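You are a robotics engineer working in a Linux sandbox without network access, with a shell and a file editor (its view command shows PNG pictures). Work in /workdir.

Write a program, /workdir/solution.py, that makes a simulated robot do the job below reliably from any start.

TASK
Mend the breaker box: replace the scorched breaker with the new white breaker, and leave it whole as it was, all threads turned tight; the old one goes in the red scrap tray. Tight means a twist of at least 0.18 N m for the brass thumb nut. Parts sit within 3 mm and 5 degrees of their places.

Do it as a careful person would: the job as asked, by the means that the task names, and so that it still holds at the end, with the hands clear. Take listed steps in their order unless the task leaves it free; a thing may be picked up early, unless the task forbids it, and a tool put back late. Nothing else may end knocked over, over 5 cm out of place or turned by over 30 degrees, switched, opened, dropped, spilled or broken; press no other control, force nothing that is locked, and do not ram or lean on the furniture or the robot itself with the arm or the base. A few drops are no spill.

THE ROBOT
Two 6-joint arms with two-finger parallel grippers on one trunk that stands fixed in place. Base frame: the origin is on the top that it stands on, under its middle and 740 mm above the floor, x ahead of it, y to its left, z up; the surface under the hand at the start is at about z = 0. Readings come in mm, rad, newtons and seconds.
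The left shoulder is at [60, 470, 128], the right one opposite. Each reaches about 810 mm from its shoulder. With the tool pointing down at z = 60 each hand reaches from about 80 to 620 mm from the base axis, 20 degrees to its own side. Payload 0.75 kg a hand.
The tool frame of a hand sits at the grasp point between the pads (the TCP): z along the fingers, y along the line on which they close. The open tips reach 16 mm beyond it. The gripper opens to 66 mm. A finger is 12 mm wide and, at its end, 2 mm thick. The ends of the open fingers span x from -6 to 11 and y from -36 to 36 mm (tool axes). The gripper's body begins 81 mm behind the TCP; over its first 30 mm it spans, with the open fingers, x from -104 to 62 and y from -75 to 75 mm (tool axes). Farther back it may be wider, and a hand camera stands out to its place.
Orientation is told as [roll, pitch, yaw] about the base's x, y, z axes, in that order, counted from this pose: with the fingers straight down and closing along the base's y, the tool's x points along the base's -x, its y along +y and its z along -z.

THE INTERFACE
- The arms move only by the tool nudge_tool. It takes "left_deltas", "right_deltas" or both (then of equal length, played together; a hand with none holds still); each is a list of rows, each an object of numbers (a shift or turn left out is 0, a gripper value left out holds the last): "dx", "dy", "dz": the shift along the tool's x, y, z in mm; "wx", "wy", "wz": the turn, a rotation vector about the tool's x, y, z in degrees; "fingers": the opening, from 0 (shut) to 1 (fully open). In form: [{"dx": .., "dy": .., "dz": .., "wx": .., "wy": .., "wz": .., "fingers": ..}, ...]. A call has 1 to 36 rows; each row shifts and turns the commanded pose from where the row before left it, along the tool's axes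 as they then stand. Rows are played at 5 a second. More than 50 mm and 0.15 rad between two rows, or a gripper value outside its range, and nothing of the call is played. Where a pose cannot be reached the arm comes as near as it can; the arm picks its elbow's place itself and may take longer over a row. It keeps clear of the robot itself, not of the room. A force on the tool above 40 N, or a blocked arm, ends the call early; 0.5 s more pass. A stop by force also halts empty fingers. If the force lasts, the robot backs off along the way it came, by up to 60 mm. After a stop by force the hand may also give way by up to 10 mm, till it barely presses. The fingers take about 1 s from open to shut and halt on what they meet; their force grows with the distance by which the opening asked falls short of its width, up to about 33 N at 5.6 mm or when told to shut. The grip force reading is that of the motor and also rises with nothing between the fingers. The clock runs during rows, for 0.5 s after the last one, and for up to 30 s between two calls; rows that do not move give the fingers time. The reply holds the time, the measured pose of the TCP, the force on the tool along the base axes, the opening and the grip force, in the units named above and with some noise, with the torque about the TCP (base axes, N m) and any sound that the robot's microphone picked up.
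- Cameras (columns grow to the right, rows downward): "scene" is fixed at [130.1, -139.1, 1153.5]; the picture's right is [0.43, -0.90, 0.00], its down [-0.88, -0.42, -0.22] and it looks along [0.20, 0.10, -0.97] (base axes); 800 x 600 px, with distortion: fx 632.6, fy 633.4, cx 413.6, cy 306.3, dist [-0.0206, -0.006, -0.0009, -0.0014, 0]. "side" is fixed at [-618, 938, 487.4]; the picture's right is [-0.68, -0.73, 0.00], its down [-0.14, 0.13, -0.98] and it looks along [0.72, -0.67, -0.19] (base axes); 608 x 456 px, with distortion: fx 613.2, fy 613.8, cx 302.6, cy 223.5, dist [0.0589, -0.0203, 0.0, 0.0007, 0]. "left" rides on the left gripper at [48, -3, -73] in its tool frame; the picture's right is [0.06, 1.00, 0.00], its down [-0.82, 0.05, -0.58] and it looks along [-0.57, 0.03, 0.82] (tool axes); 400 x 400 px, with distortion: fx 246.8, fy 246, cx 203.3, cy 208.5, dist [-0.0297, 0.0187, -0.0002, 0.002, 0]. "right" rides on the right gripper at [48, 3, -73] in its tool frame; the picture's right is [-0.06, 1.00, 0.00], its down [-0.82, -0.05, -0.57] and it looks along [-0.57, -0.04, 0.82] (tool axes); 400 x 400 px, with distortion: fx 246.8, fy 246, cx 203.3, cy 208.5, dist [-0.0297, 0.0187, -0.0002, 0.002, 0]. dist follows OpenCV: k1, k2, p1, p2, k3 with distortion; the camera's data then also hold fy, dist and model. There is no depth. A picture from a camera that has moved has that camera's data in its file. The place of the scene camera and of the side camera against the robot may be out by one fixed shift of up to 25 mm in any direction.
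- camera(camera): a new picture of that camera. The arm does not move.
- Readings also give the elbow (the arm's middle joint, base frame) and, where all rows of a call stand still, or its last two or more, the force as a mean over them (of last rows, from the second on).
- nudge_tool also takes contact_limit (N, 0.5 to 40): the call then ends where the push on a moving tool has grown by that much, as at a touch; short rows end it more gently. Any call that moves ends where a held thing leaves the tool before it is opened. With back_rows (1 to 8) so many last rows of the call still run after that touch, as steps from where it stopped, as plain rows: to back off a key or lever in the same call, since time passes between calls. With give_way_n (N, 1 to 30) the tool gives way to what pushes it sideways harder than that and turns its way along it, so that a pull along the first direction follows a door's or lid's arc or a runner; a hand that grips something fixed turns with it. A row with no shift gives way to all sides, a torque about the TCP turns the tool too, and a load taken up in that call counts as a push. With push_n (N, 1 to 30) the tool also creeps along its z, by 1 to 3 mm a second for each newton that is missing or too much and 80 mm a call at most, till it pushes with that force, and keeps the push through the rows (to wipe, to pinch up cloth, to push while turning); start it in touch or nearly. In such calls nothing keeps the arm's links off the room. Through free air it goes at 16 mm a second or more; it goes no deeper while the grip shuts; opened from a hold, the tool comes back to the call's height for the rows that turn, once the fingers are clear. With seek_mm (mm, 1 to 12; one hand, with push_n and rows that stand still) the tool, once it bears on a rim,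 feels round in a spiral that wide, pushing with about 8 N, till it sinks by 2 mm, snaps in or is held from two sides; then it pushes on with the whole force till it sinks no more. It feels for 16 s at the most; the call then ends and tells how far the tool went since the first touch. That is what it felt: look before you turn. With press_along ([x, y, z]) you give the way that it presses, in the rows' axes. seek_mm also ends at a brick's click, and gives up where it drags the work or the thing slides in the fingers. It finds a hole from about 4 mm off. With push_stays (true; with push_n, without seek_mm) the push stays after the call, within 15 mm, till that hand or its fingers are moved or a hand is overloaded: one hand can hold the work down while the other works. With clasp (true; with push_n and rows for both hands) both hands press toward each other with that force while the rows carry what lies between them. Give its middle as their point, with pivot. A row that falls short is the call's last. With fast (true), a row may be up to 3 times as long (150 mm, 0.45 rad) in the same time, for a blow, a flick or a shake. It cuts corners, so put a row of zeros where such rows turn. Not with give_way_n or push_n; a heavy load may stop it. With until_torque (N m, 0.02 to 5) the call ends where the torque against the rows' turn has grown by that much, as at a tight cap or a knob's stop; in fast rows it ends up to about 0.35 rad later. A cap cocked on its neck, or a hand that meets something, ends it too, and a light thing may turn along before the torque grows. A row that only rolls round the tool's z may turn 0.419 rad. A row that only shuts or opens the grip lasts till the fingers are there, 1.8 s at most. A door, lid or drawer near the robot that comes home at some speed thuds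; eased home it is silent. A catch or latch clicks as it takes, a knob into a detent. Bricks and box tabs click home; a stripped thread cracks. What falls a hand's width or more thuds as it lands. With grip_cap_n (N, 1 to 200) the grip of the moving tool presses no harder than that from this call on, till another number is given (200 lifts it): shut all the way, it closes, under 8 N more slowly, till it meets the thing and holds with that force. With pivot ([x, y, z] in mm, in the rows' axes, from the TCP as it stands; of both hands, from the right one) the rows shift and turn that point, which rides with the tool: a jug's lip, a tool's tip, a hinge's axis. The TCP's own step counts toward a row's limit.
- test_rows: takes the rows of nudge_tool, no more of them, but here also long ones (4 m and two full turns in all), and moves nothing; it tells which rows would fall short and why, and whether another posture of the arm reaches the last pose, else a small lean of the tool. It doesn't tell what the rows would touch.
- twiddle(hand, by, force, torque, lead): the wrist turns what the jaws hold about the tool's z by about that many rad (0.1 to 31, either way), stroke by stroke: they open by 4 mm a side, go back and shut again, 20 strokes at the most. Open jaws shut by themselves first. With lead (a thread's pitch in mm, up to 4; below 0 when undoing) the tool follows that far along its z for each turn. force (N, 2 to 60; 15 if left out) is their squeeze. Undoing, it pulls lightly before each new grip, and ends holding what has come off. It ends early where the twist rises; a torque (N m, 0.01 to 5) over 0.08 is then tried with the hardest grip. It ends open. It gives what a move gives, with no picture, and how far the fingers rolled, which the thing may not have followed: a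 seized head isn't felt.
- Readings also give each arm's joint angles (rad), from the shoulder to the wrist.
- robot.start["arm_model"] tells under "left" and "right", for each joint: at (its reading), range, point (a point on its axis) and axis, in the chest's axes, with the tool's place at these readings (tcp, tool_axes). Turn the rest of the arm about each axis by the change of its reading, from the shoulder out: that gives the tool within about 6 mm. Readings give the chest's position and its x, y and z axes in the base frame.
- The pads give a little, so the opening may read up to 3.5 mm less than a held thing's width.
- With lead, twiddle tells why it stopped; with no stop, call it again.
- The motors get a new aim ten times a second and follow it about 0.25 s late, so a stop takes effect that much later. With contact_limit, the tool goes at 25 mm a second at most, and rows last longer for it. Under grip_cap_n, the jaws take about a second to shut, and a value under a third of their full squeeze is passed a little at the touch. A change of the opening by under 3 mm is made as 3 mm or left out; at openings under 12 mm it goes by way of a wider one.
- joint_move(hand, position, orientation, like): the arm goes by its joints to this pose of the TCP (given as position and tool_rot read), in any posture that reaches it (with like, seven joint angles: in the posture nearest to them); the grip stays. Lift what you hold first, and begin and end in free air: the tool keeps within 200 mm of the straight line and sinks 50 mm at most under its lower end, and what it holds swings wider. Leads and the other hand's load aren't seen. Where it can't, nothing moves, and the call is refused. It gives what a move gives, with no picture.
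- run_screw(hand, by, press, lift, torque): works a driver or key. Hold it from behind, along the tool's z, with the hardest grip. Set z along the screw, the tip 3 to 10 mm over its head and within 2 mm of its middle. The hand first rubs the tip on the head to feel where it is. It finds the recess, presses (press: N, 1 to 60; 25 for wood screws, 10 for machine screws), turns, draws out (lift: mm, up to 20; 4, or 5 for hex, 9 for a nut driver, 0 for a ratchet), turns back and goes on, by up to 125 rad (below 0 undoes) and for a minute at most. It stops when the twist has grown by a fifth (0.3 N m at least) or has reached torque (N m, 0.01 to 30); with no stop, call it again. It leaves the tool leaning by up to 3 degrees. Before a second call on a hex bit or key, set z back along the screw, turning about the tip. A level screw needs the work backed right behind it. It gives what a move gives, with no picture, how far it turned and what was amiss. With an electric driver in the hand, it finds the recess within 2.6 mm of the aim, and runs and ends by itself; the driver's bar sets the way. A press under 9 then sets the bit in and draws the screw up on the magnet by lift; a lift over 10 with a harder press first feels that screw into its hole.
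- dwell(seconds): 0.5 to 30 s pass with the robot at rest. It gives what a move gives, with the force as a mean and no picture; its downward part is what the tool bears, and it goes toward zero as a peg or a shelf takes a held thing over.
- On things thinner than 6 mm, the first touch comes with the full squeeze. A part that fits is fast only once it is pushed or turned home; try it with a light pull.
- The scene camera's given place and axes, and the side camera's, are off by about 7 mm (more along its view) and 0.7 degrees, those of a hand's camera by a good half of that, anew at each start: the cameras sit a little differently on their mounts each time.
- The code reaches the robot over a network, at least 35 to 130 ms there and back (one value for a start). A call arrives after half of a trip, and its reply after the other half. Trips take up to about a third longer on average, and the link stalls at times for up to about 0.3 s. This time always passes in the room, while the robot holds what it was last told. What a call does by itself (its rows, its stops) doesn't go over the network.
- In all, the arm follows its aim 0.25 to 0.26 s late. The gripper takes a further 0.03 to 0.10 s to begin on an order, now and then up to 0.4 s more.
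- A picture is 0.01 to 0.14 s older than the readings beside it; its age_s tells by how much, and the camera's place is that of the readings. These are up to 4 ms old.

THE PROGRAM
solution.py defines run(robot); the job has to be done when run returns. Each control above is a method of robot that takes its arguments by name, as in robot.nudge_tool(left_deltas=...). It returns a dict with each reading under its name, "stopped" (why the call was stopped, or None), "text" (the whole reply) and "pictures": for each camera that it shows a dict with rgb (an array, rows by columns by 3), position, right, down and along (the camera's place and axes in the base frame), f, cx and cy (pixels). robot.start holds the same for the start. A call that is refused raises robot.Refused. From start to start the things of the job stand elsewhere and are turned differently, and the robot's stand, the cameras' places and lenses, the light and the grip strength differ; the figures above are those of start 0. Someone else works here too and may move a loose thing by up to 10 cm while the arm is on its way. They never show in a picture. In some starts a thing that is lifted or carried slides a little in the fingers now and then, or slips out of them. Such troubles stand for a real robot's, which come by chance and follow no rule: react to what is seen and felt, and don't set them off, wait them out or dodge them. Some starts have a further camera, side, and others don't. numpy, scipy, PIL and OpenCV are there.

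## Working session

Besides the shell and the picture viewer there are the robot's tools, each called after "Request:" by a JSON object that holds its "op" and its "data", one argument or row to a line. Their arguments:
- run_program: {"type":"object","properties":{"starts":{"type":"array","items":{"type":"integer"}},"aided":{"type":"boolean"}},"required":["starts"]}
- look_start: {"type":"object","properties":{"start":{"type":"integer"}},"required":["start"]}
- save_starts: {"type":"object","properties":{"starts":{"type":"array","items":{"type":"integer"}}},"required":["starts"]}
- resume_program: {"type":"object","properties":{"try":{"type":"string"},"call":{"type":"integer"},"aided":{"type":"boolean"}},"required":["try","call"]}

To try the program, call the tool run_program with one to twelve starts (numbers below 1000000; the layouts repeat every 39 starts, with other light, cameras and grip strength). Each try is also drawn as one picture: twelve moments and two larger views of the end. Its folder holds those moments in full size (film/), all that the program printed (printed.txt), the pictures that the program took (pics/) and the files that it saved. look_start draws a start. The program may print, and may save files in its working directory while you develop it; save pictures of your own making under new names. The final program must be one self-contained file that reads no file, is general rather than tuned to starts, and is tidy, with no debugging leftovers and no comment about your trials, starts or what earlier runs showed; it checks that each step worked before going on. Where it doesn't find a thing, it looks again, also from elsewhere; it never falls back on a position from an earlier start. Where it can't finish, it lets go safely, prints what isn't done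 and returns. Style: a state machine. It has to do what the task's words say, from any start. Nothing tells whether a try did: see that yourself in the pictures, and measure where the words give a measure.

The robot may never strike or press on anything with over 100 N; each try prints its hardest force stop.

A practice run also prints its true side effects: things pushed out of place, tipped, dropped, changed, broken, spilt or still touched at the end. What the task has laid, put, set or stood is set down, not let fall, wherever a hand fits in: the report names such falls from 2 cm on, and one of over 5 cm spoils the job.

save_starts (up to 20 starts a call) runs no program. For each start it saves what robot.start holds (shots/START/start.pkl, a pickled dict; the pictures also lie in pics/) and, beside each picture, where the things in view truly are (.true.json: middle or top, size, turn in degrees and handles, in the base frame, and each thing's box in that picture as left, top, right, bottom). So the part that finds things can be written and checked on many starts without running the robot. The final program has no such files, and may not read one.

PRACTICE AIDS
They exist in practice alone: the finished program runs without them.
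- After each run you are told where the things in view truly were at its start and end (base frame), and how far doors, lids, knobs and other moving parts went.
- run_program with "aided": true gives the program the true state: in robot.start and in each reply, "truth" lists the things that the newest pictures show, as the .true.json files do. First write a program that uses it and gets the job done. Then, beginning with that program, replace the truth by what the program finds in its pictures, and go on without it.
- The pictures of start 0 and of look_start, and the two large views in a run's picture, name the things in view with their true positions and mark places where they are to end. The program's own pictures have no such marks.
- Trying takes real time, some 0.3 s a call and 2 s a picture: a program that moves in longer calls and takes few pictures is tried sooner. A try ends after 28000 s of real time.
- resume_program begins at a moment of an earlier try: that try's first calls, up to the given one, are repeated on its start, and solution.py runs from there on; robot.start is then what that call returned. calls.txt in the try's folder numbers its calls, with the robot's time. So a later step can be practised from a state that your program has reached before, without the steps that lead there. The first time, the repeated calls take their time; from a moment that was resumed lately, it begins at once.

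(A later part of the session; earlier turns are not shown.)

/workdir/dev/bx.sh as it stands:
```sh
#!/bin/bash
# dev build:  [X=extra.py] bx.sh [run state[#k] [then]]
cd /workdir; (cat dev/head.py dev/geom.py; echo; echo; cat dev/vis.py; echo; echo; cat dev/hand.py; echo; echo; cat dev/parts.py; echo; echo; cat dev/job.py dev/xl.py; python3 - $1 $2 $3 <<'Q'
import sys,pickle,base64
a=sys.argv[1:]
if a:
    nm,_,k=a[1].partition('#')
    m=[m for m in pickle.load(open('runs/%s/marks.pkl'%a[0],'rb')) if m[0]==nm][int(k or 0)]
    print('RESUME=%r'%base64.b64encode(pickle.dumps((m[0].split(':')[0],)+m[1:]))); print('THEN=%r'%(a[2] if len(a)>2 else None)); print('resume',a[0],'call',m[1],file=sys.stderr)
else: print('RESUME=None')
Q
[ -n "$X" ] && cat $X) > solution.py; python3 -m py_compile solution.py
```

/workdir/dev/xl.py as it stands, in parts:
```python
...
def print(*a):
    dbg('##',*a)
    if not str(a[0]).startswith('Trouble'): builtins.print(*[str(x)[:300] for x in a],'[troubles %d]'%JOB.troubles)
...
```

Request:
{"op": "run_program", "data": {
  "starts": [200,201,202,203,204,205,206,207,208,209,210,211]
}}

```text
start 200: the program ran to its end; ended at 1247 s after 905 calls; force stops 0; side effects: none; picture: runs/035_start200/film.png
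truly, at the start (base frame, mm): grey breaker cover middle [318.0, -45.0, 67.0], turned -90.0 degrees; grey main switch middle [318.0, -9.0, 57.0], turned -90.0 degrees; new white breaker middle [460.0, -156.0, 49.0], turned -52.0 degrees; cream lighting breaker middle [318.0, -81.0, 57.0], turned -90.0 degrees; orange busbar middle [349.0, -45.0, 70.0], turned -90.0 degrees; brass thumb nut middle [318.0, 36.0, 81.0], turned -90.0 degrees; brass thumb nut middle [318.0, -126.0, 81.0], turned -90.0 degrees; scorched breaker middle [318.0, -45.0, 57.0], turned -90.0 degrees; red scrap tray inside top [428.0, -365.0, 16.0], turned -90.0 degrees; wooden breaker case middle [318.0, -45.0, 51.0], turned -90.0 degrees; teal kit board middle [358.0, -45.0, 19.0], turned -90.0 degrees; red scrap tray middle [428.0, -365.0, 30.0], turned -90.0 degrees; fuse board leaflet middle [636.0, 120.0, 133.0], turned -90.0 degrees; breaker box leaflet middle [636.0, -320.0, 133.0], turned -90.0 degrees
truly, at the end (base frame, mm): grey breaker cover middle [318.0, -44.0, 67.0], turned -90.0 degrees; grey main switch middle [317.0, -8.0, 57.0], turned -89.0 degrees; new white breaker middle [317.0, -44.0, 57.0], turned -89.0 degrees; cream lighting breaker middle [318.0, -80.0, 57.0], turned -89.0 degrees; orange busbar middle [349.0, -44.0, 70.0], turned -90.0 degrees; brass thumb nut middle [316.0, 37.0, 81.0], turned -74.0 degrees; brass thumb nut middle [318.0, -125.0, 81.0], turned -53.0 degrees; scorched breaker middle [427.0, -366.0, 53.0], turned -91.0 degrees; red scrap tray inside top [428.0, -365.0, 16.0], turned -90.0 degrees; blue wash tub middle [404.0, 510.0, 25.0], turned -90.0 degrees; red scrap tray middle [428.0, -365.0, 30.0], turned -90.0 degrees; grey t-shirt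 middle [496.0, 507.0, 29.0], its own corners (two of the hem, then the upper outer ends) [[411.0, 506.0, 6.0], [494.0, 474.0, 18.0], [474.0, 607.0, 5.0], [481.0, 433.0, 5.0]], the middle of its top edge [563.0, 594.0, 7.0], 19% lying open; breaker box leaflet middle [636.0, -320.0, 133.0], turned -90.0 degrees
Trouble: the left thumb nut is not where it was.
The breaker box is mended.

start 201: the program ran to its end; ended at 1269 s after 915 calls; force stops 0; side effects: none; picture: runs/035_start201/film.png
truly, at the start (base frame, mm): grey breaker cover middle [318.0, -45.0, 67.0], turned -90.0 degrees; grey main switch middle [318.0, -9.0, 57.0], turned -90.0 degrees; new white breaker middle [444.0, -205.0, 49.0], turned -5.0 degrees; cream lighting breaker middle [318.0, -81.0, 57.0], turned -90.0 degrees; orange busbar middle [349.0, -45.0, 70.0], turned -90.0 degrees; brass thumb nut middle [318.0, 36.0, 81.0], turned -90.0 degrees; brass thumb nut middle [318.0, -126.0, 81.0], turned -90.0 degrees; scorched breaker middle [318.0, -45.0, 57.0], turned -90.0 degrees; red scrap tray inside top [428.0, -365.0, 16.0], turned -90.0 degrees; wooden breaker case middle [318.0, -45.0, 51.0], turned -90.0 degrees; red scrap tray middle [428.0, -365.0, 30.0], turned -90.0 degrees; teal kit board middle [358.0, -45.0, 19.0], turned -90.0 degrees; breaker box leaflet middle [636.0, -320.0, 133.0], turned -90.0 degrees; fuse board leaflet middle [636.0, 120.0, 133.0], turned -90.0 degrees
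truly, at the end (base frame, mm): grey breaker cover middle [318.0, -45.0, 67.0], turned -90.0 degrees; grey main switch middle [317.0, -9.0, 57.0], turned -90.0 degrees; new white breaker middle [317.0, -45.0, 57.0], turned -90.0 degrees; cream lighting breaker middle [317.0, -81.0, 57.0], turned -90.0 degrees; orange busbar middle [348.0, -45.0, 70.0], turned -90.0 degrees; brass thumb nut middle [317.0, 36.0, 81.0], turned -88.0 degrees; brass thumb nut middle [317.0, -126.0, 81.0], turned -34.0 degrees; scorched breaker middle [427.0, -370.0, 53.0], turned -91.0 degrees; green t-shirt middle [277.0, 507.0, 29.0], its own corners (two of the hem, then the upper outer ends) [[191.0, 506.0, 6.0], [275.0, 474.0, 18.0], [254.0, 606.0, 5.0], [261.0, 433.0, 5.0]], the middle of its top edge [343.0, 594.0, 7.0], 19% lying open; blue wash tub middle [404.0, 510.0, 25.0], turned -90.0 degrees; red scrap tray middle [428.0, -365.0, 30.0], turned -90.0 degrees; grey t-shirt middle [497.0, 507.0, 29.0], its own corners (two of the hem, then the upper outer ends) [[411.0, 506.0, 6.0], [495.0, 474.0, 18.0], [474.0, 606.0, 5.0], [481.0, 433.0, 5.0]], the middle of its top edge [563.0, 594.0, 7.0], 19% lying open; breaker box leaflet middle [636.0, -320.0, 133.0], turned -90.0 degrees
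The breaker box is mended.

start 202: the program ran to its end; ended at 376 s after 208 calls; force stops 0; side effects: none; picture: runs/035_start202/film.png
truly, at the start (base frame, mm): grey breaker cover middle [318.0, -45.0, 67.0], turned -90.0 degrees; grey main switch middle [318.0, -9.0, 57.0], turned -90.0 degrees; new white breaker middle [434.0, -209.0, 49.0], turned 69.0 degrees; cream lighting breaker middle [318.0, -81.0, 57.0], turned -90.0 degrees; orange busbar middle [349.0, -45.0, 70.0], turned -90.0 degrees; brass thumb nut middle [318.0, 36.0, 81.0], turned -90.0 degrees; brass thumb nut middle [318.0, -126.0, 81.0], turned -90.0 degrees; scorched breaker middle [318.0, -45.0, 57.0], turned -90.0 degrees; red scrap tray inside top [428.0, -365.0, 16.0], turned -90.0 degrees; wooden breaker case middle [318.0, -45.0, 51.0], turned -90.0 degrees; red scrap tray middle [428.0, -365.0, 30.0], turned -90.0 degrees; teal kit board middle [358.0, -45.0, 19.0], turned -90.0 degrees; breaker box leaflet middle [636.0, -320.0, 133.0], turned -90.0 degrees; fuse board leaflet middle [636.0, 120.0, 133.0], turned -90.0 degrees
truly, at the end (base frame, mm): grey breaker cover middle [318.0, -45.0, 67.0], turned -90.0 degrees; grey main switch middle [318.0, -9.0, 57.0], turned -90.0 degrees; new white breaker middle [434.0, -209.0, 49.0], turned 69.0 degrees; cream lighting breaker middle [318.0, -81.0, 57.0], turned -90.0 degrees; orange busbar middle [349.0, -45.0, 70.0], turned -90.0 degrees; brass thumb nut middle [318.0, 36.0, 81.0], turned -90.0 degrees; brass thumb nut middle [318.0, -126.0, 81.0], turned -90.0 degrees; scorched breaker middle [318.0, -45.0, 57.0], turned -90.0 degrees; red scrap tray inside top [428.0, -365.0, 16.0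], turned -90.0 degrees; green t-shirt middle [277.0, 507.0, 29.0], its own corners (two of the hem, then the upper outer ends) [[191.0, 506.0, 6.0], [275.0, 474.0, 18.0], [254.0, 606.0, 5.0], [261.0, 433.0, 5.0]], the middle of its top edge [343.0, 594.0, 7.0], 19% lying open; blue wash tub middle [404.0, 510.0, 25.0], turned -90.0 degrees; red scrap tray middle [428.0, -365.0, 30.0], turned -90.0 degrees; grey t-shirt middle [497.0, 507.0, 29.0], its own corners (two of the hem, then the upper outer ends) [[411.0, 506.0, 6.0], [495.0, 474.0, 18.0], [474.0, 606.0, 5.0], [481.0, 433.0, 5.0]], the middle of its top edge [563.0, 594.0, 7.0], 19% lying open; breaker box leaflet middle [636.0, -320.0, 133.0], turned -90.0 degrees; stock carton middle [100.0, -770.0, 440.0], turned -180.0 degrees; 6 A stock carton lid middle [100.0, -763.0, 472.0], turned to -0.0 degrees (shut 0.0, open 170.0)
truly, parts that move: 6 A stock carton lid turns from 0 (shut) to 170 (open) degrees: -0 at the start, -0 to -0 on the way, -0 at the end
Trouble: the box is not seen clearly.
Trouble: the box is not seen clearly.
Trouble: the box is not seen clearly.
Trouble: the box is not seen clearly.
Trouble: the box is not seen clearly.
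Trouble: the box is not seen clearly.
Trouble: the box is not seen clearly.
Trouble: the box is not seen clearly.
Trouble: the box is not seen clearly.
Trouble: the box is not seen clearly.
Trouble: the box is not seen clearly.
Trouble: the box is not seen clearly.
Trouble: the box is not seen clearly.
Trouble: the box is not seen clearly.
Trouble: the box is not seen clearly.
Trouble: the box is not seen clearly.
Trouble: the box is not seen clearly.
Trouble: the box is not seen clearly.
Trouble: the box is not seen clearly.
Trouble: the box is not seen clearly.
Trouble: the box is not seen clearly.
Trouble: the box is not seen clearly.
Trouble: the box is not seen clearly.
Trouble: the box is not seen clearly.
Not done: the left thumb nut, the right thumb nut, the cover, the busbar, the scorched breaker, the new breaker.

start 203: the program ran to its end; ended at 1155 s after 833 calls; force stops 0; side effects: none; picture: runs/035_start203/film.png
truly, at the start (base frame, mm): grey breaker cover middle [318.0, -45.0, 67.0], turned -90.0 degrees; grey main switch middle [318.0, -9.0, 57.0], turned -90.0 degrees; new white breaker middle [374.0, -250.0, 49.0], turned -71.0 degrees; cream lighting breaker middle [318.0, -81.0, 57.0], turned -90.0 degrees; orange busbar middle [349.0, -45.0, 70.0], turned -90.0 degrees; brass thumb nut middle [318.0, 36.0, 81.0], turned -90.0 degrees; brass thumb nut middle [318.0, -126.0, 81.0], turned -90.0 degrees; scorched breaker middle [318.0, -45.0, 57.0], turned -90.0 degrees; red scrap tray inside top [428.0, -365.0, 16.0], turned -90.0 degrees; wooden breaker case middle [318.0, -45.0, 51.0], turned -90.0 degrees; teal kit board middle [358.0, -45.0, 19.0], turned -90.0 degrees; red scrap tray middle [428.0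, -365.0, 30.0], turned -90.0 degrees; breaker box leaflet middle [636.0, -320.0, 133.0], turned -90.0 degrees; fuse board leaflet middle [636.0, 120.0, 133.0], turned -90.0 degrees
truly, at the end (base frame, mm): grey breaker cover middle [317.0, -44.0, 67.0], turned -90.0 degrees; grey main switch middle [317.0, -9.0, 57.0], turned -90.0 degrees; new white breaker middle [317.0, -45.0, 57.0], turned -90.0 degrees; cream lighting breaker middle [317.0, -81.0, 57.0], turned -90.0 degrees; orange busbar middle [348.0, -45.0, 70.0], turned -90.0 degrees; brass thumb nut middle [317.0, 36.0, 81.0], turned -41.0 degrees; brass thumb nut middle [317.0, -126.0, 81.0], turned -16.0 degrees; scorched breaker middle [428.0, -367.0, 53.0], turned -89.0 degrees; green t-shirt middle [276.0, 507.0, 29.0], its own corners (two of the hem, then the upper outer ends) [[191.0, 506.0, 6.0], [274.0, 474.0, 18.0], [254.0, 607.0, 5.0], [261.0, 433.0, 5.0]], the middle of its top edge [343.0, 594.0, 7.0], 19% lying open; blue wash tub middle [404.0, 510.0, 25.0], turned -90.0 degrees; red scrap tray middle [428.0, -365.0, 30.0], turned -90.0 degrees; grey t-shirt middle [496.0, 507.0, 29.0], its own corners (two of the hem, then the upper outer ends) [[411.0, 506.0, 6.0], [494.0, 474.0, 18.0], [474.0, 607.0, 5.0], [481.0, 433.0, 5.0]], the middle of its top edge [563.0, 594.0, 7.0], 19% lying open; breaker box leaflet middle [636.0, -320.0, 133.0], turned -90.0 degrees; stock carton middle [100.0, -770.0, 440.0], turned -180.0 degrees
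Trouble: the cover does not go into its place.
The breaker box is mended.

start 204: the program ran to its end; ended at 1266 s after 867 calls; force stops 0; side effects: none; picture: runs/035_start204/film.png
truly, at the start (base frame, mm): grey breaker cover middle [318.0, -45.0, 67.0], turned -90.0 degrees; grey main switch middle [318.0, -9.0, 57.0], turned -90.0 degrees; new white breaker middle [343.0, -245.0, 49.0], turned 81.0 degrees; cream lighting breaker middle [318.0, -81.0, 57.0], turned -90.0 degrees; orange busbar middle [349.0, -45.0, 70.0], turned -90.0 degrees; brass thumb nut middle [318.0, 36.0, 81.0], turned -90.0 degrees; brass thumb nut middle [318.0, -126.0, 81.0], turned -90.0 degrees; scorched breaker middle [318.0, -45.0, 57.0], turned -90.0 degrees; red scrap tray inside top [428.0, -365.0, 16.0], turned -90.0 degrees; wooden breaker case middle [318.0, -45.0, 51.0], turned -90.0 degrees; teal kit board middle [358.0, -45.0, 19.0], turned -90.0 degrees; red scrap tray middle [428.0, -365.0, 30.0], turned -90.0 degrees; fuse board leaflet middle [636.0, 120.0, 133.0], turned -90.0 degrees; breaker box leaflet middle [636.0, -320.0, 133.0], turned -90.0 degrees
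truly, at the end (base frame, mm): grey breaker cover middle [318.0, -45.0, 67.0], turned -90.0 degrees; grey main switch middle [318.0, -9.0, 57.0], turned -90.0 degrees; new white breaker middle [318.0, -46.0, 57.0], turned -90.0 degrees; cream lighting breaker middle [318.0, -82.0, 57.0], turned -90.0 degrees; orange busbar middle [349.0, -46.0, 70.0], turned -90.0 degrees; brass thumb nut middle [318.0, 35.0, 81.0], turned -114.0 degrees; brass thumb nut middle [317.0, -127.0, 81.0], turned -40.0 degrees; scorched breaker middle [428.0, -371.0, 53.0], turned -90.0 degrees; red scrap tray inside top [428.0, -365.0, 16.0], turned -90.0 degrees; red scrap tray middle [428.0, -365.0, 30.0], turned -90.0 degrees; breaker box leaflet middle [636.0, -320.0, 133.0], turned -90.0 degrees
Trouble: the cover does not go into its place.
The breaker box is mended.

start 205: the program ran to its end; ended at 1211 s after 841 calls; force stops 0; side effects: none; picture: runs/035_start205/film.png
truly, at the start (base frame, mm): grey breaker cover middle [318.0, -45.0, 67.0], turned -90.0 degrees; grey main switch middle [318.0, -9.0, 57.0], turned -90.0 degrees; new white breaker middle [460.0, -138.0, 49.0], turned -18.0 degrees; cream lighting breaker middle [318.0, -81.0, 57.0], turned -90.0 degrees; orange busbar middle [349.0, -45.0, 70.0], turned -90.0 degrees; brass thumb nut middle [318.0, 36.0, 81.0], turned -90.0 degrees; brass thumb nut middle [318.0, -126.0, 81.0], turned -90.0 degrees; scorched breaker middle [318.0, -45.0, 57.0], turned -90.0 degrees; red scrap tray inside top [428.0, -365.0, 16.0], turned -90.0 degrees; wooden breaker case middle [318.0, -45.0, 51.0], turned -90.0 degrees; red scrap tray middle [428.0, -365.0, 30.0], turned -90.0 degrees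; teal kit board middle [358.0, -45.0, 19.0], turned -90.0 degrees; breaker box leaflet middle [636.0, -320.0, 133.0], turned -90.0 degrees; fuse board leaflet middle [636.0, 120.0, 133.0], turned -90.0 degrees
truly, at the end (base frame, mm): grey breaker cover middle [318.0, -44.0, 67.0], turned -90.0 degrees; grey main switch middle [317.0, -9.0, 57.0], turned -90.0 degrees; new white breaker middle [317.0, -45.0, 57.0], turned -90.0 degrees; cream lighting breaker middle [317.0, -81.0, 57.0], turned -90.0 degrees; orange busbar middle [348.0, -45.0, 70.0], turned -89.0 degrees; brass thumb nut middle [317.0, 36.0, 81.0], turned -29.0 degrees; brass thumb nut middle [318.0, -126.0, 81.0], turned -15.0 degrees; scorched breaker middle [427.0, -368.0, 53.0], turned -90.0 degrees; red scrap tray inside top [428.0, -365.0, 16.0], turned -90.0 degrees; green t-shirt middle [276.0, 507.0, 29.0], its own corners (two of the hem, then the upper outer ends) [[191.0, 506.0, 6.0], [274.0, 474.0, 18.0], [254.0, 607.0, 5.0], [261.0, 433.0, 5.0]], the middle of its top edge [343.0, 594.0, 7.0], 19% lying open; red scrap tray middle [428.0, -365.0, 30.0], turned -90.0 degrees; blue wash tub middle [404.0, 510.0, 25.0], turned -90.0 degrees; grey t-shirt middle [496.0, 507.0, 29.0], its own corners (two of the hem, then the upper outer ends) [[411.0, 506.0, 6.0], [494.0, 474.0, 18.0], [474.0, 607.0, 5.0], [481.0, 433.0, 5.0]], the middle of its top edge [563.0, 594.0, 7.0], 19% lying open; breaker box leaflet middle [636.0, -320.0, 133.0], turned -90.0 degrees; stock carton middle [100.0, -770.0, 440.0], turned -180.0 degrees; 6 A stock carton lid middle [100.0, -763.0, 472.0], turned to -0.0 degrees (shut 0.0, open 170.0)
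truly, parts that move: 6 A stock carton lid turns from 0 (shut) to 170 (open) degrees: -0 at the start, -0 to -0 on the way, -0 at the end
The breaker box is mended.

start 206: the program ran to its end; ended at 1204 s after 884 calls; force stops 0; side effects: none; picture: runs/035_start206/film.png
truly, at the start (base frame, mm): grey breaker cover middle [318.0, -45.0, 67.0], turned -90.0 degrees; grey main switch middle [318.0, -9.0, 57.0], turned -90.0 degrees; new white breaker middle [371.0, -235.0, 49.0], turned 12.0 degrees; cream lighting breaker middle [318.0, -81.0, 57.0], turned -90.0 degrees; orange busbar middle [349.0, -45.0, 70.0], turned -90.0 degrees; brass thumb nut middle [318.0, 36.0, 81.0], turned -90.0 degrees; brass thumb nut middle [318.0, -126.0, 81.0], turned -90.0 degrees; scorched breaker middle [318.0, -45.0, 57.0], turned -90.0 degrees; red scrap tray inside top [428.0, -365.0, 16.0], turned -90.0 degrees; red scrap tray middle [428.0, -365.0, 30.0], turned -90.0 degrees; grey t-shirt middle [497.0, 507.0, 29.0], its own corners (two of the hem, then the upper outer ends) [[411.0, 506.0, 6.0], [495.0, 474.0, 18.0], [474.0, 606.0, 5.0], [481.0, 433.0, 5.0]], the middle of its top edge [563.0, 594.0, 7.0], 19% lying open; blue wash tub middle [404.0, 510.0, 25.0], turned -90.0 degrees; green t-shirt middle [277.0, 507.0, 29.0], its own corners (two of the hem, then the upper outer ends) [[191.0, 506.0, 6.0], [275.0, 474.0, 18.0], [254.0, 606.0, 5.0], [261.0, 433.0, 5.0]], the middle of its top edge [343.0, 594.0, 7.0], 19% lying open; breaker box leaflet middle [636.0, -320.0, 133.0], turned -90.0 degrees; wooden breaker case middle [318.0, -45.0, 51.0], turned -90.0 degrees; teal kit board middle [358.0, -45.0, 19.0], turned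 -90.0 degrees
truly, at the end (base frame, mm): grey breaker cover middle [317.0, -45.0, 67.0], turned -89.0 degrees; grey main switch middle [317.0, -8.0, 57.0], turned -90.0 degrees; new white breaker middle [317.0, -44.0, 57.0], turned -90.0 degrees; cream lighting breaker middle [317.0, -80.0, 57.0], turned -90.0 degrees; orange busbar middle [348.0, -44.0, 70.0], turned -89.0 degrees; brass thumb nut middle [317.0, 37.0, 81.0], turned -13.0 degrees; brass thumb nut middle [317.0, -125.0, 81.0], turned -34.0 degrees; scorched breaker middle [427.0, -364.0, 53.0], turned -90.0 degrees; red scrap tray inside top [428.0, -365.0, 16.0], turned -90.0 degrees; green t-shirt middle [277.0, 507.0, 29.0], its own corners (two of the hem, then the upper outer ends) [[191.0, 506.0, 6.0], [275.0, 474.0, 18.0], [254.0, 606.0, 5.0], [261.0, 433.0, 5.0]], the middle of its top edge [343.0, 594.0, 7.0], 19% lying open; blue wash tub middle [404.0, 510.0, 25.0], turned -90.0 degrees; red scrap tray middle [428.0, -365.0, 30.0], turned -90.0 degrees; grey t-shirt middle [497.0, 507.0, 29.0], its own corners (two of the hem, then the upper outer ends) [[411.0, 506.0, 6.0], [495.0, 474.0, 18.0], [474.0, 606.0, 5.0], [481.0, 433.0, 5.0]], the middle of its top edge [563.0, 594.0, 7.0], 19% lying open; breaker box leaflet middle [636.0, -320.0, 133.0], turned -90.0 degrees
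Trouble: the cover does not go into its place.
The breaker box is mended.

start 207: the program ran to its end; ended at 1164 s after 840 calls; force stops 0; side effects: none; picture: runs/035_start207/film.png
truly, at the start (base frame, mm): grey breaker cover middle [318.0, -45.0, 67.0], turned -90.0 degrees; grey main switch middle [318.0, -9.0, 57.0], turned -90.0 degrees; new white breaker middle [464.0, -173.0, 49.0], turned -26.0 degrees; cream lighting breaker middle [318.0, -81.0, 57.0], turned -90.0 degrees; orange busbar middle [349.0, -45.0, 70.0], turned -90.0 degrees; brass thumb nut middle [318.0, 36.0, 81.0], turned -90.0 degrees; brass thumb nut middle [318.0, -126.0, 81.0], turned -90.0 degrees; scorched breaker middle [318.0, -45.0, 57.0], turned -90.0 degrees; red scrap tray inside top [428.0, -365.0, 16.0], turned -90.0 degrees; blue wash tub middle [404.0, 510.0, 25.0], turned -90.0 degrees; grey t-shirt middle [496.0, 507.0, 29.0], its own corners (two of the hem, then the upper outer ends) [[411.0, 506.0, 6.0], [494.0, 474.0, 18.0], [474.0, 607.0, 5.0], [481.0, 433.0, 5.0]], the middle of its top edge [563.0, 594.0, 7.0], 19% lying open; green t-shirt middle [276.0, 507.0, 29.0], its own corners (two of the hem, then the upper outer ends) [[191.0, 506.0, 6.0], [274.0, 474.0, 18.0], [254.0, 607.0, 5.0], [261.0, 433.0, 5.0]], the middle of its top edge [343.0, 594.0, 7.0], 19% lying open; red scrap tray middle [428.0, -365.0, 30.0], turned -90.0 degrees; breaker box leaflet middle [636.0, -320.0, 133.0], turned -90.0 degrees; wooden breaker case middle [318.0, -45.0, 51.0], turned -90.0 degrees; teal kit board middle [358.0, -45.0, 19.0], turned -90.0 degrees
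truly, at the end (base frame, mm): grey breaker cover middle [317.0, -46.0, 67.0], turned -90.0 degrees; grey main switch middle [317.0, -9.0, 57.0], turned -90.0 degrees; new white breaker middle [317.0, -45.0, 57.0], turned -90.0 degrees; cream lighting breaker middle [317.0, -81.0, 57.0], turned -90.0 degrees; orange busbar middle [349.0, -45.0, 70.0], turned -90.0 degrees; brass thumb nut middle [317.0, 36.0, 81.0], turned -44.0 degrees; brass thumb nut middle [318.0, -126.0, 81.0], turned -4.0 degrees; scorched breaker middle [425.0, -368.0, 53.0], turned -91.0 degrees; red scrap tray inside top [428.0, -365.0, 16.0], turned -90.0 degrees; green t-shirt middle [276.0, 507.0, 29.0], its own corners (two of the hem, then the upper outer ends) [[191.0, 506.0, 6.0], [274.0, 474.0, 18.0], [254.0, 607.0, 5.0], [261.0, 433.0, 5.0]], the middle of its top edge [343.0, 594.0, 7.0], 19% lying open; red scrap tray middle [428.0, -365.0, 30.0], turned -90.0 degrees; blue wash tub middle [404.0, 510.0, 25.0], turned -90.0 degrees; grey t-shirt middle [496.0, 507.0, 29.0], its own corners (two of the hem, then the upper outer ends) [[411.0, 506.0, 6.0], [494.0, 474.0, 18.0], [474.0, 607.0, 5.0], [481.0, 433.0, 5.0]], the middle of its top edge [563.0, 594.0, 7.0], 19% lying open; breaker box leaflet middle [636.0, -320.0, 133.0], turned -90.0 degrees
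Trouble: the cover does not go into its place.
The breaker box is mended.

start 208: the program ran to its end; ended at 1238 s after 844 calls; force stops 0; side effects: none; picture: runs/035_start208/film.png
truly, at the start (base frame, mm): grey breaker cover middle [318.0, -45.0, 67.0], turned -90.0 degrees; grey main switch middle [318.0, -9.0, 57.0], turned -90.0 degrees; new white breaker middle [412.0, -223.0, 49.0], turned 71.0 degrees; cream lighting breaker middle [318.0, -81.0, 57.0], turned -90.0 degrees; orange busbar middle [349.0, -45.0, 70.0], turned -90.0 degrees; brass thumb nut middle [318.0, 36.0, 81.0], turned -90.0 degrees; brass thumb nut middle [318.0, -126.0, 81.0], turned -90.0 degrees; scorched breaker middle [318.0, -45.0, 57.0], turned -90.0 degrees; red scrap tray inside top [428.0, -365.0, 16.0], turned -90.0 degrees; wooden breaker case middle [318.0, -45.0, 51.0], turned -90.0 degrees; teal kit board middle [358.0, -45.0, 19.0], turned -90.0 degrees; red scrap tray middle [428.0, -365.0, 30.0], turned -90.0 degrees; breaker box leaflet middle [636.0, -320.0, 133.0], turned -90.0 degrees; fuse board leaflet middle [636.0, 120.0, 133.0], turned -90.0 degrees
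truly, at the end (base frame, mm): grey breaker cover middle [318.0, -43.0, 67.0], turned -89.0 degrees; grey main switch middle [317.0, -8.0, 57.0], turned -89.0 degrees; new white breaker middle [317.0, -44.0, 57.0], turned -89.0 degrees; cream lighting breaker middle [318.0, -80.0, 57.0], turned -89.0 degrees; orange busbar middle [349.0, -44.0, 70.0], turned -89.0 degrees; brass thumb nut middle [316.0, 37.0, 81.0], turned -16.0 degrees; brass thumb nut middle [318.0, -125.0, 81.0], turned -28.0 degrees; scorched breaker middle [427.0, -365.0, 53.0], turned -90.0 degrees; red scrap tray middle [428.0, -365.0, 30.0], turned -90.0 degrees; blue wash tub middle [404.0, 510.0, 25.0], turned -90.0 degrees; breaker box leaflet middle [636.0, -320.0, 133.0], turned -90.0 degrees; stock carton middle [100.0, -770.0, 440.0], turned -180.0 degrees; 6 A stock carton lid middle [100.0, -763.0, 472.0], turned to -0.0 degrees (shut 0.0, open 170.0)
truly, parts that move: 6 A stock carton lid turns from 0 (shut) to 170 (open) degrees: -0 at the start, -0 to -0 on the way, -0 at the end
Trouble: the left thumb nut is not where it was.
The breaker box is mended.

start 209: the program ran to its end; ended at 1489 s after 1046 calls; force stops 0; side effects: none; picture: runs/035_start209/film.png
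truly, at the start (base frame, mm): grey breaker cover middle [318.0, -45.0, 67.0], turned -90.0 degrees; grey main switch middle [318.0, -9.0, 57.0], turned -90.0 degrees; new white breaker middle [460.0, -132.0, 49.0], turned -127.0 degrees; cream lighting breaker middle [318.0, -81.0, 57.0], turned -90.0 degrees; orange busbar middle [349.0, -45.0, 70.0], turned -90.0 degrees; brass thumb nut middle [318.0, 36.0, 81.0], turned -90.0 degrees; brass thumb nut middle [318.0, -126.0, 81.0], turned -90.0 degrees; scorched breaker middle [318.0, -45.0, 57.0], turned -90.0 degrees; red scrap tray inside top [428.0, -365.0, 16.0], turned -90.0 degrees; red scrap tray middle [428.0, -365.0, 30.0], turned -90.0 degrees; wooden breaker case middle [318.0, -45.0, 51.0], turned -90.0 degrees; teal kit board middle [358.0, -45.0, 19.0], turned -90.0 degrees; breaker box leaflet middle [636.0, -320.0, 133.0], turned -90.0 degrees; fuse board leaflet middle [636.0, 120.0, 133.0], turned -90.0 degrees
truly, at the end (base frame, mm): grey breaker cover middle [318.0, -46.0, 67.0], turned -90.0 degrees; grey main switch middle [318.0, -10.0, 57.0], turned -90.0 degrees; new white breaker middle [318.0, -46.0, 57.0], turned -90.0 degrees; cream lighting breaker middle [318.0, -82.0, 57.0], turned -90.0 degrees; orange busbar middle [349.0, -46.0, 70.0], turned -90.0 degrees; brass thumb nut middle [319.0, 35.0, 81.0], turned -57.0 degrees; brass thumb nut middle [317.0, -127.0, 81.0], turned -6.0 degrees; scorched breaker middle [426.0, -366.0, 53.0], turned -90.0 degrees; green t-shirt middle [277.0, 507.0, 29.0], its own corners (two of the hem, then the upper outer ends) [[191.0, 506.0, 6.0], [275.0, 474.0, 18.0], [254.0, 606.0, 5.0], [261.0, 433.0, 5.0]], the middle of its top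 edge [343.0, 594.0, 7.0], 19% lying open; blue wash tub middle [404.0, 510.0, 25.0], turned -90.0 degrees; red scrap tray middle [428.0, -366.0, 30.0], turned -90.0 degrees; grey t-shirt middle [497.0, 507.0, 29.0], its own corners (two of the hem, then the upper outer ends) [[411.0, 506.0, 6.0], [495.0, 474.0, 18.0], [474.0, 606.0, 5.0], [481.0, 433.0, 5.0]], the middle of its top edge [563.0, 594.0, 7.0], 19% lying open; breaker box leaflet middle [636.0, -320.0, 133.0], turned -90.0 degrees; stock carton middle [100.0, -770.0, 440.0], turned -180.0 degrees; 6 A stock carton lid middle [100.0, -763.0, 472.0], turned to -0.0 degrees (shut 0.0, open 170.0)
truly, parts that move: 6 A stock carton lid turns from 0 (shut) to 170 (open) degrees: -0 at the start, -0 to -0 on the way, -0 at the end
Trouble: the right thumb nut is not tight.
Trouble: the left thumb nut is not where it was.
Trouble: the left thumb nut is not in its place.
The breaker box is mended.

start 210: the program ran to its end; ended at 1160 s after 800 calls; force stops 0; side effects: none; picture: runs/035_start210/film.png
truly, at the start (base frame, mm): grey breaker cover middle [318.0, -45.0, 67.0], turned -90.0 degrees; grey main switch middle [318.0, -9.0, 57.0], turned -90.0 degrees; new white breaker middle [456.0, -203.0, 49.0], turned -26.0 degrees; cream lighting breaker middle [318.0, -81.0, 57.0], turned -90.0 degrees; orange busbar middle [349.0, -45.0, 70.0], turned -90.0 degrees; brass thumb nut middle [318.0, 36.0, 81.0], turned -90.0 degrees; brass thumb nut middle [318.0, -126.0, 81.0], turned -90.0 degrees; scorched breaker middle [318.0, -45.0, 57.0], turned -90.0 degrees; red scrap tray inside top [428.0, -365.0, 16.0], turned -90.0 degrees; grey t-shirt middle [497.0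, 507.0, 29.0], its own corners (two of the hem, then the upper outer ends) [[411.0, 506.0, 6.0], [495.0, 474.0, 18.0], [474.0, 606.0, 5.0], [481.0, 433.0, 5.0]], the middle of its top edge [563.0, 594.0, 7.0], 19% lying open; blue wash tub middle [404.0, 510.0, 25.0], turned -90.0 degrees; green t-shirt middle [277.0, 507.0, 29.0], its own corners (two of the hem, then the upper outer ends) [[191.0, 506.0, 6.0], [275.0, 474.0, 18.0], [254.0, 606.0, 5.0], [261.0, 433.0, 5.0]], the middle of its top edge [343.0, 594.0, 7.0], 19% lying open; red scrap tray middle [428.0, -365.0, 30.0], turned -90.0 degrees; wooden breaker case middle [318.0, -45.0, 51.0], turned -90.0 degrees; teal kit board middle [358.0, -45.0, 19.0], turned -90.0 degrees; breaker box leaflet middle [636.0, -320.0, 133.0], turned -90.0 degrees
truly, at the end (base frame, mm): grey breaker cover middle [319.0, -44.0, 67.0], turned -91.0 degrees; grey main switch middle [319.0, -9.0, 57.0], turned -91.0 degrees; new white breaker middle [319.0, -45.0, 57.0], turned -91.0 degrees; cream lighting breaker middle [318.0, -81.0, 57.0], turned -91.0 degrees; orange busbar middle [350.0, -45.0, 70.0], turned -91.0 degrees; brass thumb nut middle [320.0, 36.0, 81.0], turned -7.0 degrees; brass thumb nut middle [317.0, -126.0, 81.0], turned -36.0 degrees; scorched breaker middle [429.0, -367.0, 53.0], turned -91.0 degrees; red scrap tray inside top [428.0, -365.0, 16.0], turned -90.0 degrees; green t-shirt middle [277.0, 507.0, 29.0], its own corners (two of the hem, then the upper outer ends) [[191.0, 506.0, 6.0], [275.0, 474.0, 18.0], [254.0, 606.0, 5.0], [261.0, 433.0, 5.0]], the middle of its top edge [343.0, 594.0, 7.0], 19% lying open; blue wash tub middle [404.0, 510.0, 25.0], turned -90.0 degrees; red scrap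 tray middle [428.0, -365.0, 30.0], turned -90.0 degrees; grey t-shirt middle [497.0, 507.0, 29.0], its own corners (two of the hem, then the upper outer ends) [[411.0, 506.0, 6.0], [495.0, 474.0, 18.0], [474.0, 606.0, 5.0], [481.0, 433.0, 5.0]], the middle of its top edge [563.0, 594.0, 7.0], 19% lying open; breaker box leaflet middle [636.0, -320.0, 133.0], turned -90.0 degrees; stock carton middle [100.0, -770.0, 440.0], turned -180.0 degrees
The breaker box is mended.

start 211: the program ran to its end; ended at 1185 s after 825 calls; force stops 0; side effects: none; picture: runs/035_start211/film.png
truly, at the start (base frame, mm): grey breaker cover middle [318.0, -45.0, 67.0], turned -90.0 degrees; grey main switch middle [318.0, -9.0, 57.0], turned -90.0 degrees; new white breaker middle [450.0, -129.0, 49.0], turned 129.0 degrees; cream lighting breaker middle [318.0, -81.0, 57.0], turned -90.0 degrees; orange busbar middle [349.0, -45.0, 70.0], turned -90.0 degrees; brass thumb nut middle [318.0, 36.0, 81.0], turned -90.0 degrees; brass thumb nut middle [318.0, -126.0, 81.0], turned -90.0 degrees; scorched breaker middle [318.0, -45.0, 57.0], turned -90.0 degrees; red scrap tray inside top [428.0, -365.0, 16.0], turned -90.0 degrees; wooden breaker case middle [318.0, -45.0, 51.0], turned -90.0 degrees; teal kit board middle [358.0, -45.0, 19.0], turned -90.0 degrees; red scrap tray middle [428.0, -365.0, 30.0], turned -90.0 degrees; breaker box leaflet middle [636.0, -320.0, 133.0], turned -90.0 degrees; fuse board leaflet middle [636.0, 120.0, 133.0], turned -90.0 degrees
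truly, at the end (base frame, mm): grey breaker cover middle [317.0, -45.0, 67.0], turned -90.0 degrees; grey main switch middle [317.0, -9.0, 57.0], turned -90.0 degrees; new white breaker middle [317.0, -45.0, 57.0], turned -90.0 degrees; cream lighting breaker middle [317.0, -81.0, 57.0], turned -90.0 degrees; orange busbar middle [348.0, -45.0, 70.0], turned -90.0 degrees; brass thumb nut middle [317.0, 36.0, 81.0], turned -122.0 degrees; brass thumb nut middle [317.0, -126.0, 81.0], turned 39.0 degrees; scorched breaker middle [431.0, -368.0, 53.0], turned -90.0 degrees; red scrap tray inside top [428.0, -365.0, 16.0], turned -90.0 degrees; green t-shirt middle [277.0, 507.0, 29.0], its own corners (two of the hem, then the upper outer ends) [[191.0, 506.0, 6.0], [275.0, 474.0, 18.0], [254.0, 606.0, 5.0], [261.0, 433.0, 5.0]], the middle of its top edge [343.0, 594.0, 7.0], 19% lying open; red scrap tray middle [428.0, -365.0, 30.0], turned -90.0 degrees; blue wash tub middle [404.0, 510.0, 25.0], turned -90.0 degrees; grey t-shirt middle [497.0, 507.0, 29.0], its own corners (two of the hem, then the upper outer ends) [[411.0, 506.0, 6.0], [495.0, 474.0, 18.0], [474.0, 606.0, 5.0], [481.0, 433.0, 5.0]], the middle of its top edge [563.0, 594.0, 7.0], 19% lying open; breaker box leaflet middle [636.0, -320.0, 133.0], turned -90.0 degrees; stock carton middle [100.0, -770.0, 440.0], turned -180.0 degrees; 6 A stock carton lid middle [100.0, -763.0, 472.0], turned to -0.0 degrees (shut 0.0, open 170.0)
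truly, parts that move: 6 A stock carton lid turns from 0 (shut) to 170 (open) degrees: -0 at the start, -0 to -0 on the way, -0 at the end
Trouble: the new breaker does not go into its place.
The breaker box is mended.
```

```bash
cd /workdir; cp solution.py dev/old/final_035.py; ls runs/035_start202/pics | head -40 | tr '\n' ' '; head -60 runs/035_start202/calls.txt | cut -c1-110 | tail -45; python3 - <<'E'
import cv2,glob,numpy as np
f=sorted(glob.glob('/workdir/runs/035_start202/pics/*.png')); print(len(f))
g=[x for x in f if 'scene' not in x and 'side' not in x][8:20]
ims=[cv2.putText(cv2.rotate(cv2.imread(x),cv2.ROTATE_180),x.split('/')[-1],(4,16),0,.5,(0,255,255),1) for x in g]
cv2.imwrite('/workdir/tmp/a.png',np.vstack([np.hstack(ims[k:k+4]) for k in range(0,12,4)]))
E
```

```text
000_left.json 000_left.png 000_right.json 000_right.png 000_scene.json 000_scene.png 000_side.json 000_side.png 006_left.json 006_left.png 009_left.json 009_left.png 013_left.json 013_left.png 018_right.json 018_right.png 021_right.json 021_right.png 024_right.json 024_right.png 025_scene.json 025_scene.png 026_scene.json 026_scene.png 030_left.json 030_left.png 034_left.json 034_left.png 037_scene.json 037_scene.png 040_right.json 040_right.png 044_right.json 044_right.png 047_scene.json 047_scene.png 050_right.json 050_right.png 054_right.json 054_right.png 16 20.1 s nudge_tool
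17 20.9 s nudge_tool
18 20.9 s camera
19 22.3 s nudge_tool
20 23.1 s nudge_tool
21 23.2 s camera
22 24.4 s camera
23 24.5 s camera
24 29.1 s nudge_tool
25 30.0 s nudge_tool
26 30.1 s camera
27 35.9 s nudge_tool
28 36.9 s nudge_tool
29 36.9 s camera
30 46.5 s nudge_tool
31 46.5 s camera
32 49.6 s nudge_tool
33 50.5 s nudge_tool
34 50.6 s camera
35 67.5 s nudge_tool
36 68.5 s nudge_tool
37 68.5 s camera
38 86.0 s nudge_tool
39 86.1 s camera
40 88.5 s nudge_tool
41 89.5 s nudge_tool
42 89.6 s camera
43 92.5 s nudge_tool
44 93.5 s nudge_tool
45 93.5 s camera
46 98.3 s nudge_tool
47 99.7 s nudge_tool
48 99.8 s camera
49 102.2 s nudge_tool
50 102.3 s camera
51 104.9 s nudge_tool
52 106.5 s nudge_tool
53 108.3 s nudge_tool
54 109.5 s nudge_tool
55 110.7 s nudge_tool
56 110.7 s camera
57 113.3 s nudge_tool
58 114.9 s nudge_tool
59 118.7 s nudge_tool
60 118.8 s camera
62
```

View /workdir/tmp/a.png

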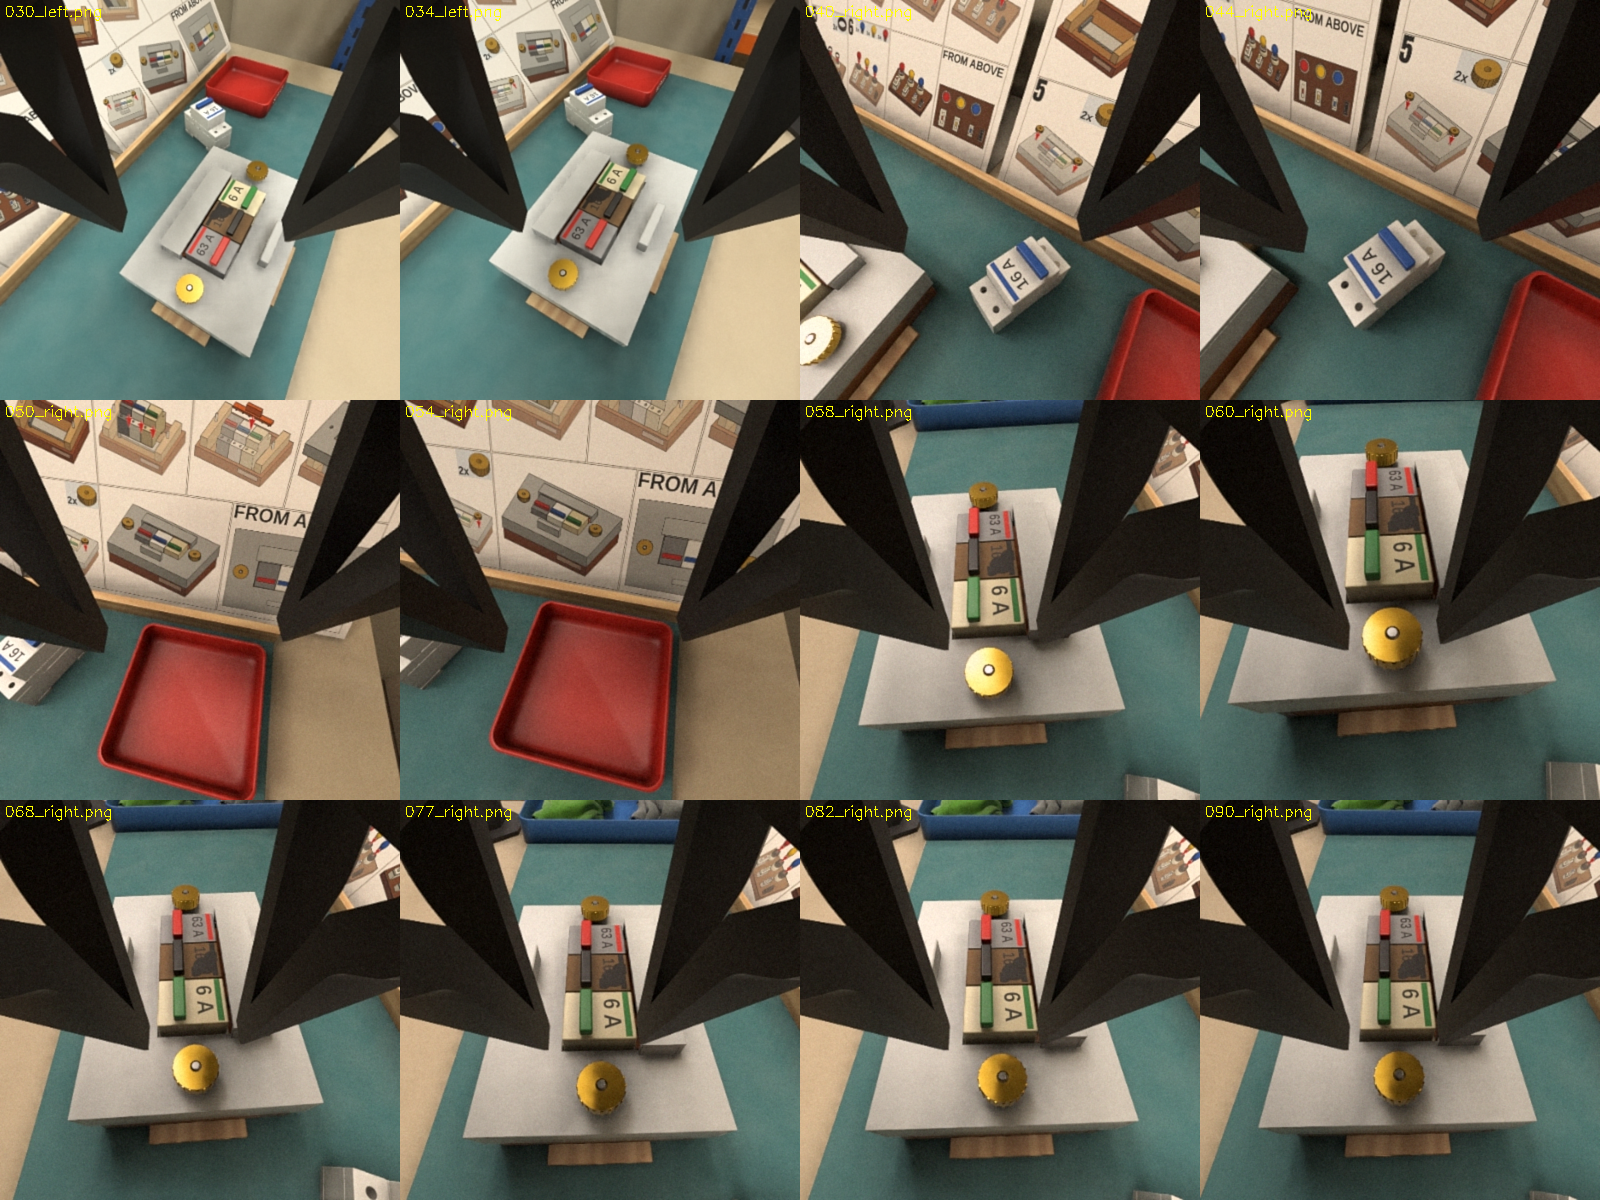

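```bash
cd /workdir; cat tmp/x_stop.py; cat > tmp/x_un.py <<'E'
STOP='unscrew'
E
X=tmp/x_un.py dev/bx.sh; sed -n 30,60p dev/dv.py
```

```text
STOP='take'
    ims=[cv2.copyMakeBorder(i,0,h-i.shape[0],0,w-i.shape[1],0) for i in ims]
    while len(ims)%cols: ims.append(np.zeros_like(ims[0]))
    cv2.imwrite(out,np.vstack([np.hstack(ims[i:i+cols]) for i in range(0,len(ims),cols)]))
ATTR=('place','seat','last_seen','astray','done','loosened','misses')
def things(j): return [*j.bench.parts,j.bench.tray,j.bench.case]
class _R: pass
_logs={}
def logof(run):
    if run not in _logs: _logs[run]=(pickle.load(open('/workdir/runs/%s/log.pkl'%run,'rb')),pickle.load(open('/workdir/runs/%s/marks.pkl'%run,'rb')))
    return _logs[run]
def revive(run,key):
    """job at a mark (name or name#k) or at the picture of call number key; gives job, view"""
    log,marks=logof(run); r=_R(); r.start={**marks[0][3],**log[0]['rep']}; j=Job(r); base=marks[0][1]
    if isinstance(key,str): nm,_,k=key.partition('#'); blob=[m for m in marks if m[0]==nm][int(k or 0)][2]
    else: blob=log[key-base]['snap']
    th,hs,d,side,part=pickle.loads(blob); by={t.name:t for t in things(j)}
    for n,a in th.items(): by[n].__dict__.update(a)
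    for s,H in j.hands.items(): H.__dict__.update(hs[s]); H.load=by.get(H.load); H.grip=H.grip and Grip(*H.grip)
    j.__dict__.update(d); j.hand=j.hands[side]; j.part=by.get(part)
    if isinstance(key,str): return j,None
    r.camera=lambda camera: log[key-base]['rep']; return j,j.hand.look()
def overlay(run,key,sc=1.5,fix=True):
    j,v=revive(run,key)
    if fix:
        try: v=j.look(wide=True)
        except Trouble: pass
    return draw(v,j.bench.scene()[1:]+j.hand.carried,sc,txt='%s %d'%(run,key))
def raw(run,key,sc=1.5):
    log,marks=logof(run); p=list(log[key-marks[0][1]]['rep']['pictures'].values())[0]
    return draw(View(p),[],sc,txt='%s %d'%(run,key))
```

Request:
{"op": "run_program", "data": {
  "starts": [202],
  "aided": true
}}

```text
start 202: the program ran to its end; ended at 74 s after 45 calls; force stops 0; side effects: none; picture: runs/036_start202/film.png
truly, at the start (base frame, mm): grey breaker cover middle [318.0, -45.0, 67.0], turned -90.0 degrees; grey main switch middle [318.0, -9.0, 57.0], turned -90.0 degrees; new white breaker middle [434.0, -209.0, 49.0], turned 69.0 degrees; cream lighting breaker middle [318.0, -81.0, 57.0], turned -90.0 degrees; orange busbar middle [349.0, -45.0, 70.0], turned -90.0 degrees; brass thumb nut middle [318.0, 36.0, 81.0], turned -90.0 degrees; brass thumb nut middle [318.0, -126.0, 81.0], turned -90.0 degrees; scorched breaker middle [318.0, -45.0, 57.0], turned -90.0 degrees; red scrap tray inside top [428.0, -365.0, 16.0], turned -90.0 degrees; wooden breaker case middle [318.0, -45.0, 51.0], turned -90.0 degrees; red scrap tray middle [428.0, -365.0, 30.0], turned -90.0 degrees; teal kit board middle [358.0, -45.0, 19.0], turned -90.0 degrees; breaker box leaflet middle [636.0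, -320.0, 133.0], turned -90.0 degrees; fuse board leaflet middle [636.0, 120.0, 133.0], turned -90.0 degrees
truly, at the end (base frame, mm): grey breaker cover middle [318.0, -45.0, 67.0], turned -90.0 degrees; grey main switch middle [318.0, -9.0, 57.0], turned -90.0 degrees; new white breaker middle [434.0, -209.0, 49.0], turned 69.0 degrees; cream lighting breaker middle [318.0, -81.0, 57.0], turned -90.0 degrees; orange busbar middle [349.0, -45.0, 70.0], turned -90.0 degrees; brass thumb nut middle [318.0, 36.0, 81.0], turned -90.0 degrees; brass thumb nut middle [318.0, -126.0, 81.0], turned -90.0 degrees; scorched breaker middle [318.0, -45.0, 57.0], turned -90.0 degrees; red scrap tray inside top [428.0, -365.0, 16.0], turned -90.0 degrees; red scrap tray middle [428.0, -365.0, 30.0], turned -90.0 degrees; breaker box leaflet middle [636.0, -320.0, 133.0], turned -90.0 degrees; green t-shirt middle [277.0, 507.0, 29.0], its own corners (two of the hem, then the upper outer ends) [[191.0, 506.0, 6.0], [275.0, 474.0, 18.0], [254.0, 606.0, 5.0], [261.0, 433.0, 5.0]], the middle of its top edge [343.0, 594.0, 7.0], 19% lying open; blue wash tub middle [404.0, 510.0, 25.0], turned -90.0 degrees; grey t-shirt middle [497.0, 507.0, 29.0], its own corners (two of the hem, then the upper outer ends) [[411.0, 506.0, 6.0], [495.0, 474.0, 18.0], [474.0, 606.0, 5.0], [481.0, 433.0, 5.0]], the middle of its top edge [563.0, 594.0, 7.0], 19% lying open; wooden breaker case middle [318.0, -45.0, 51.0], turned -90.0 degrees; teal kit board middle [358.0, -45.0, 19.0], turned -90.0 degrees
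truly, parts that move: 6 A stock carton lid turns from 0 (shut) to 170 (open) degrees: -0 at the start, -0 to -0 on the way, -0 at the end
```

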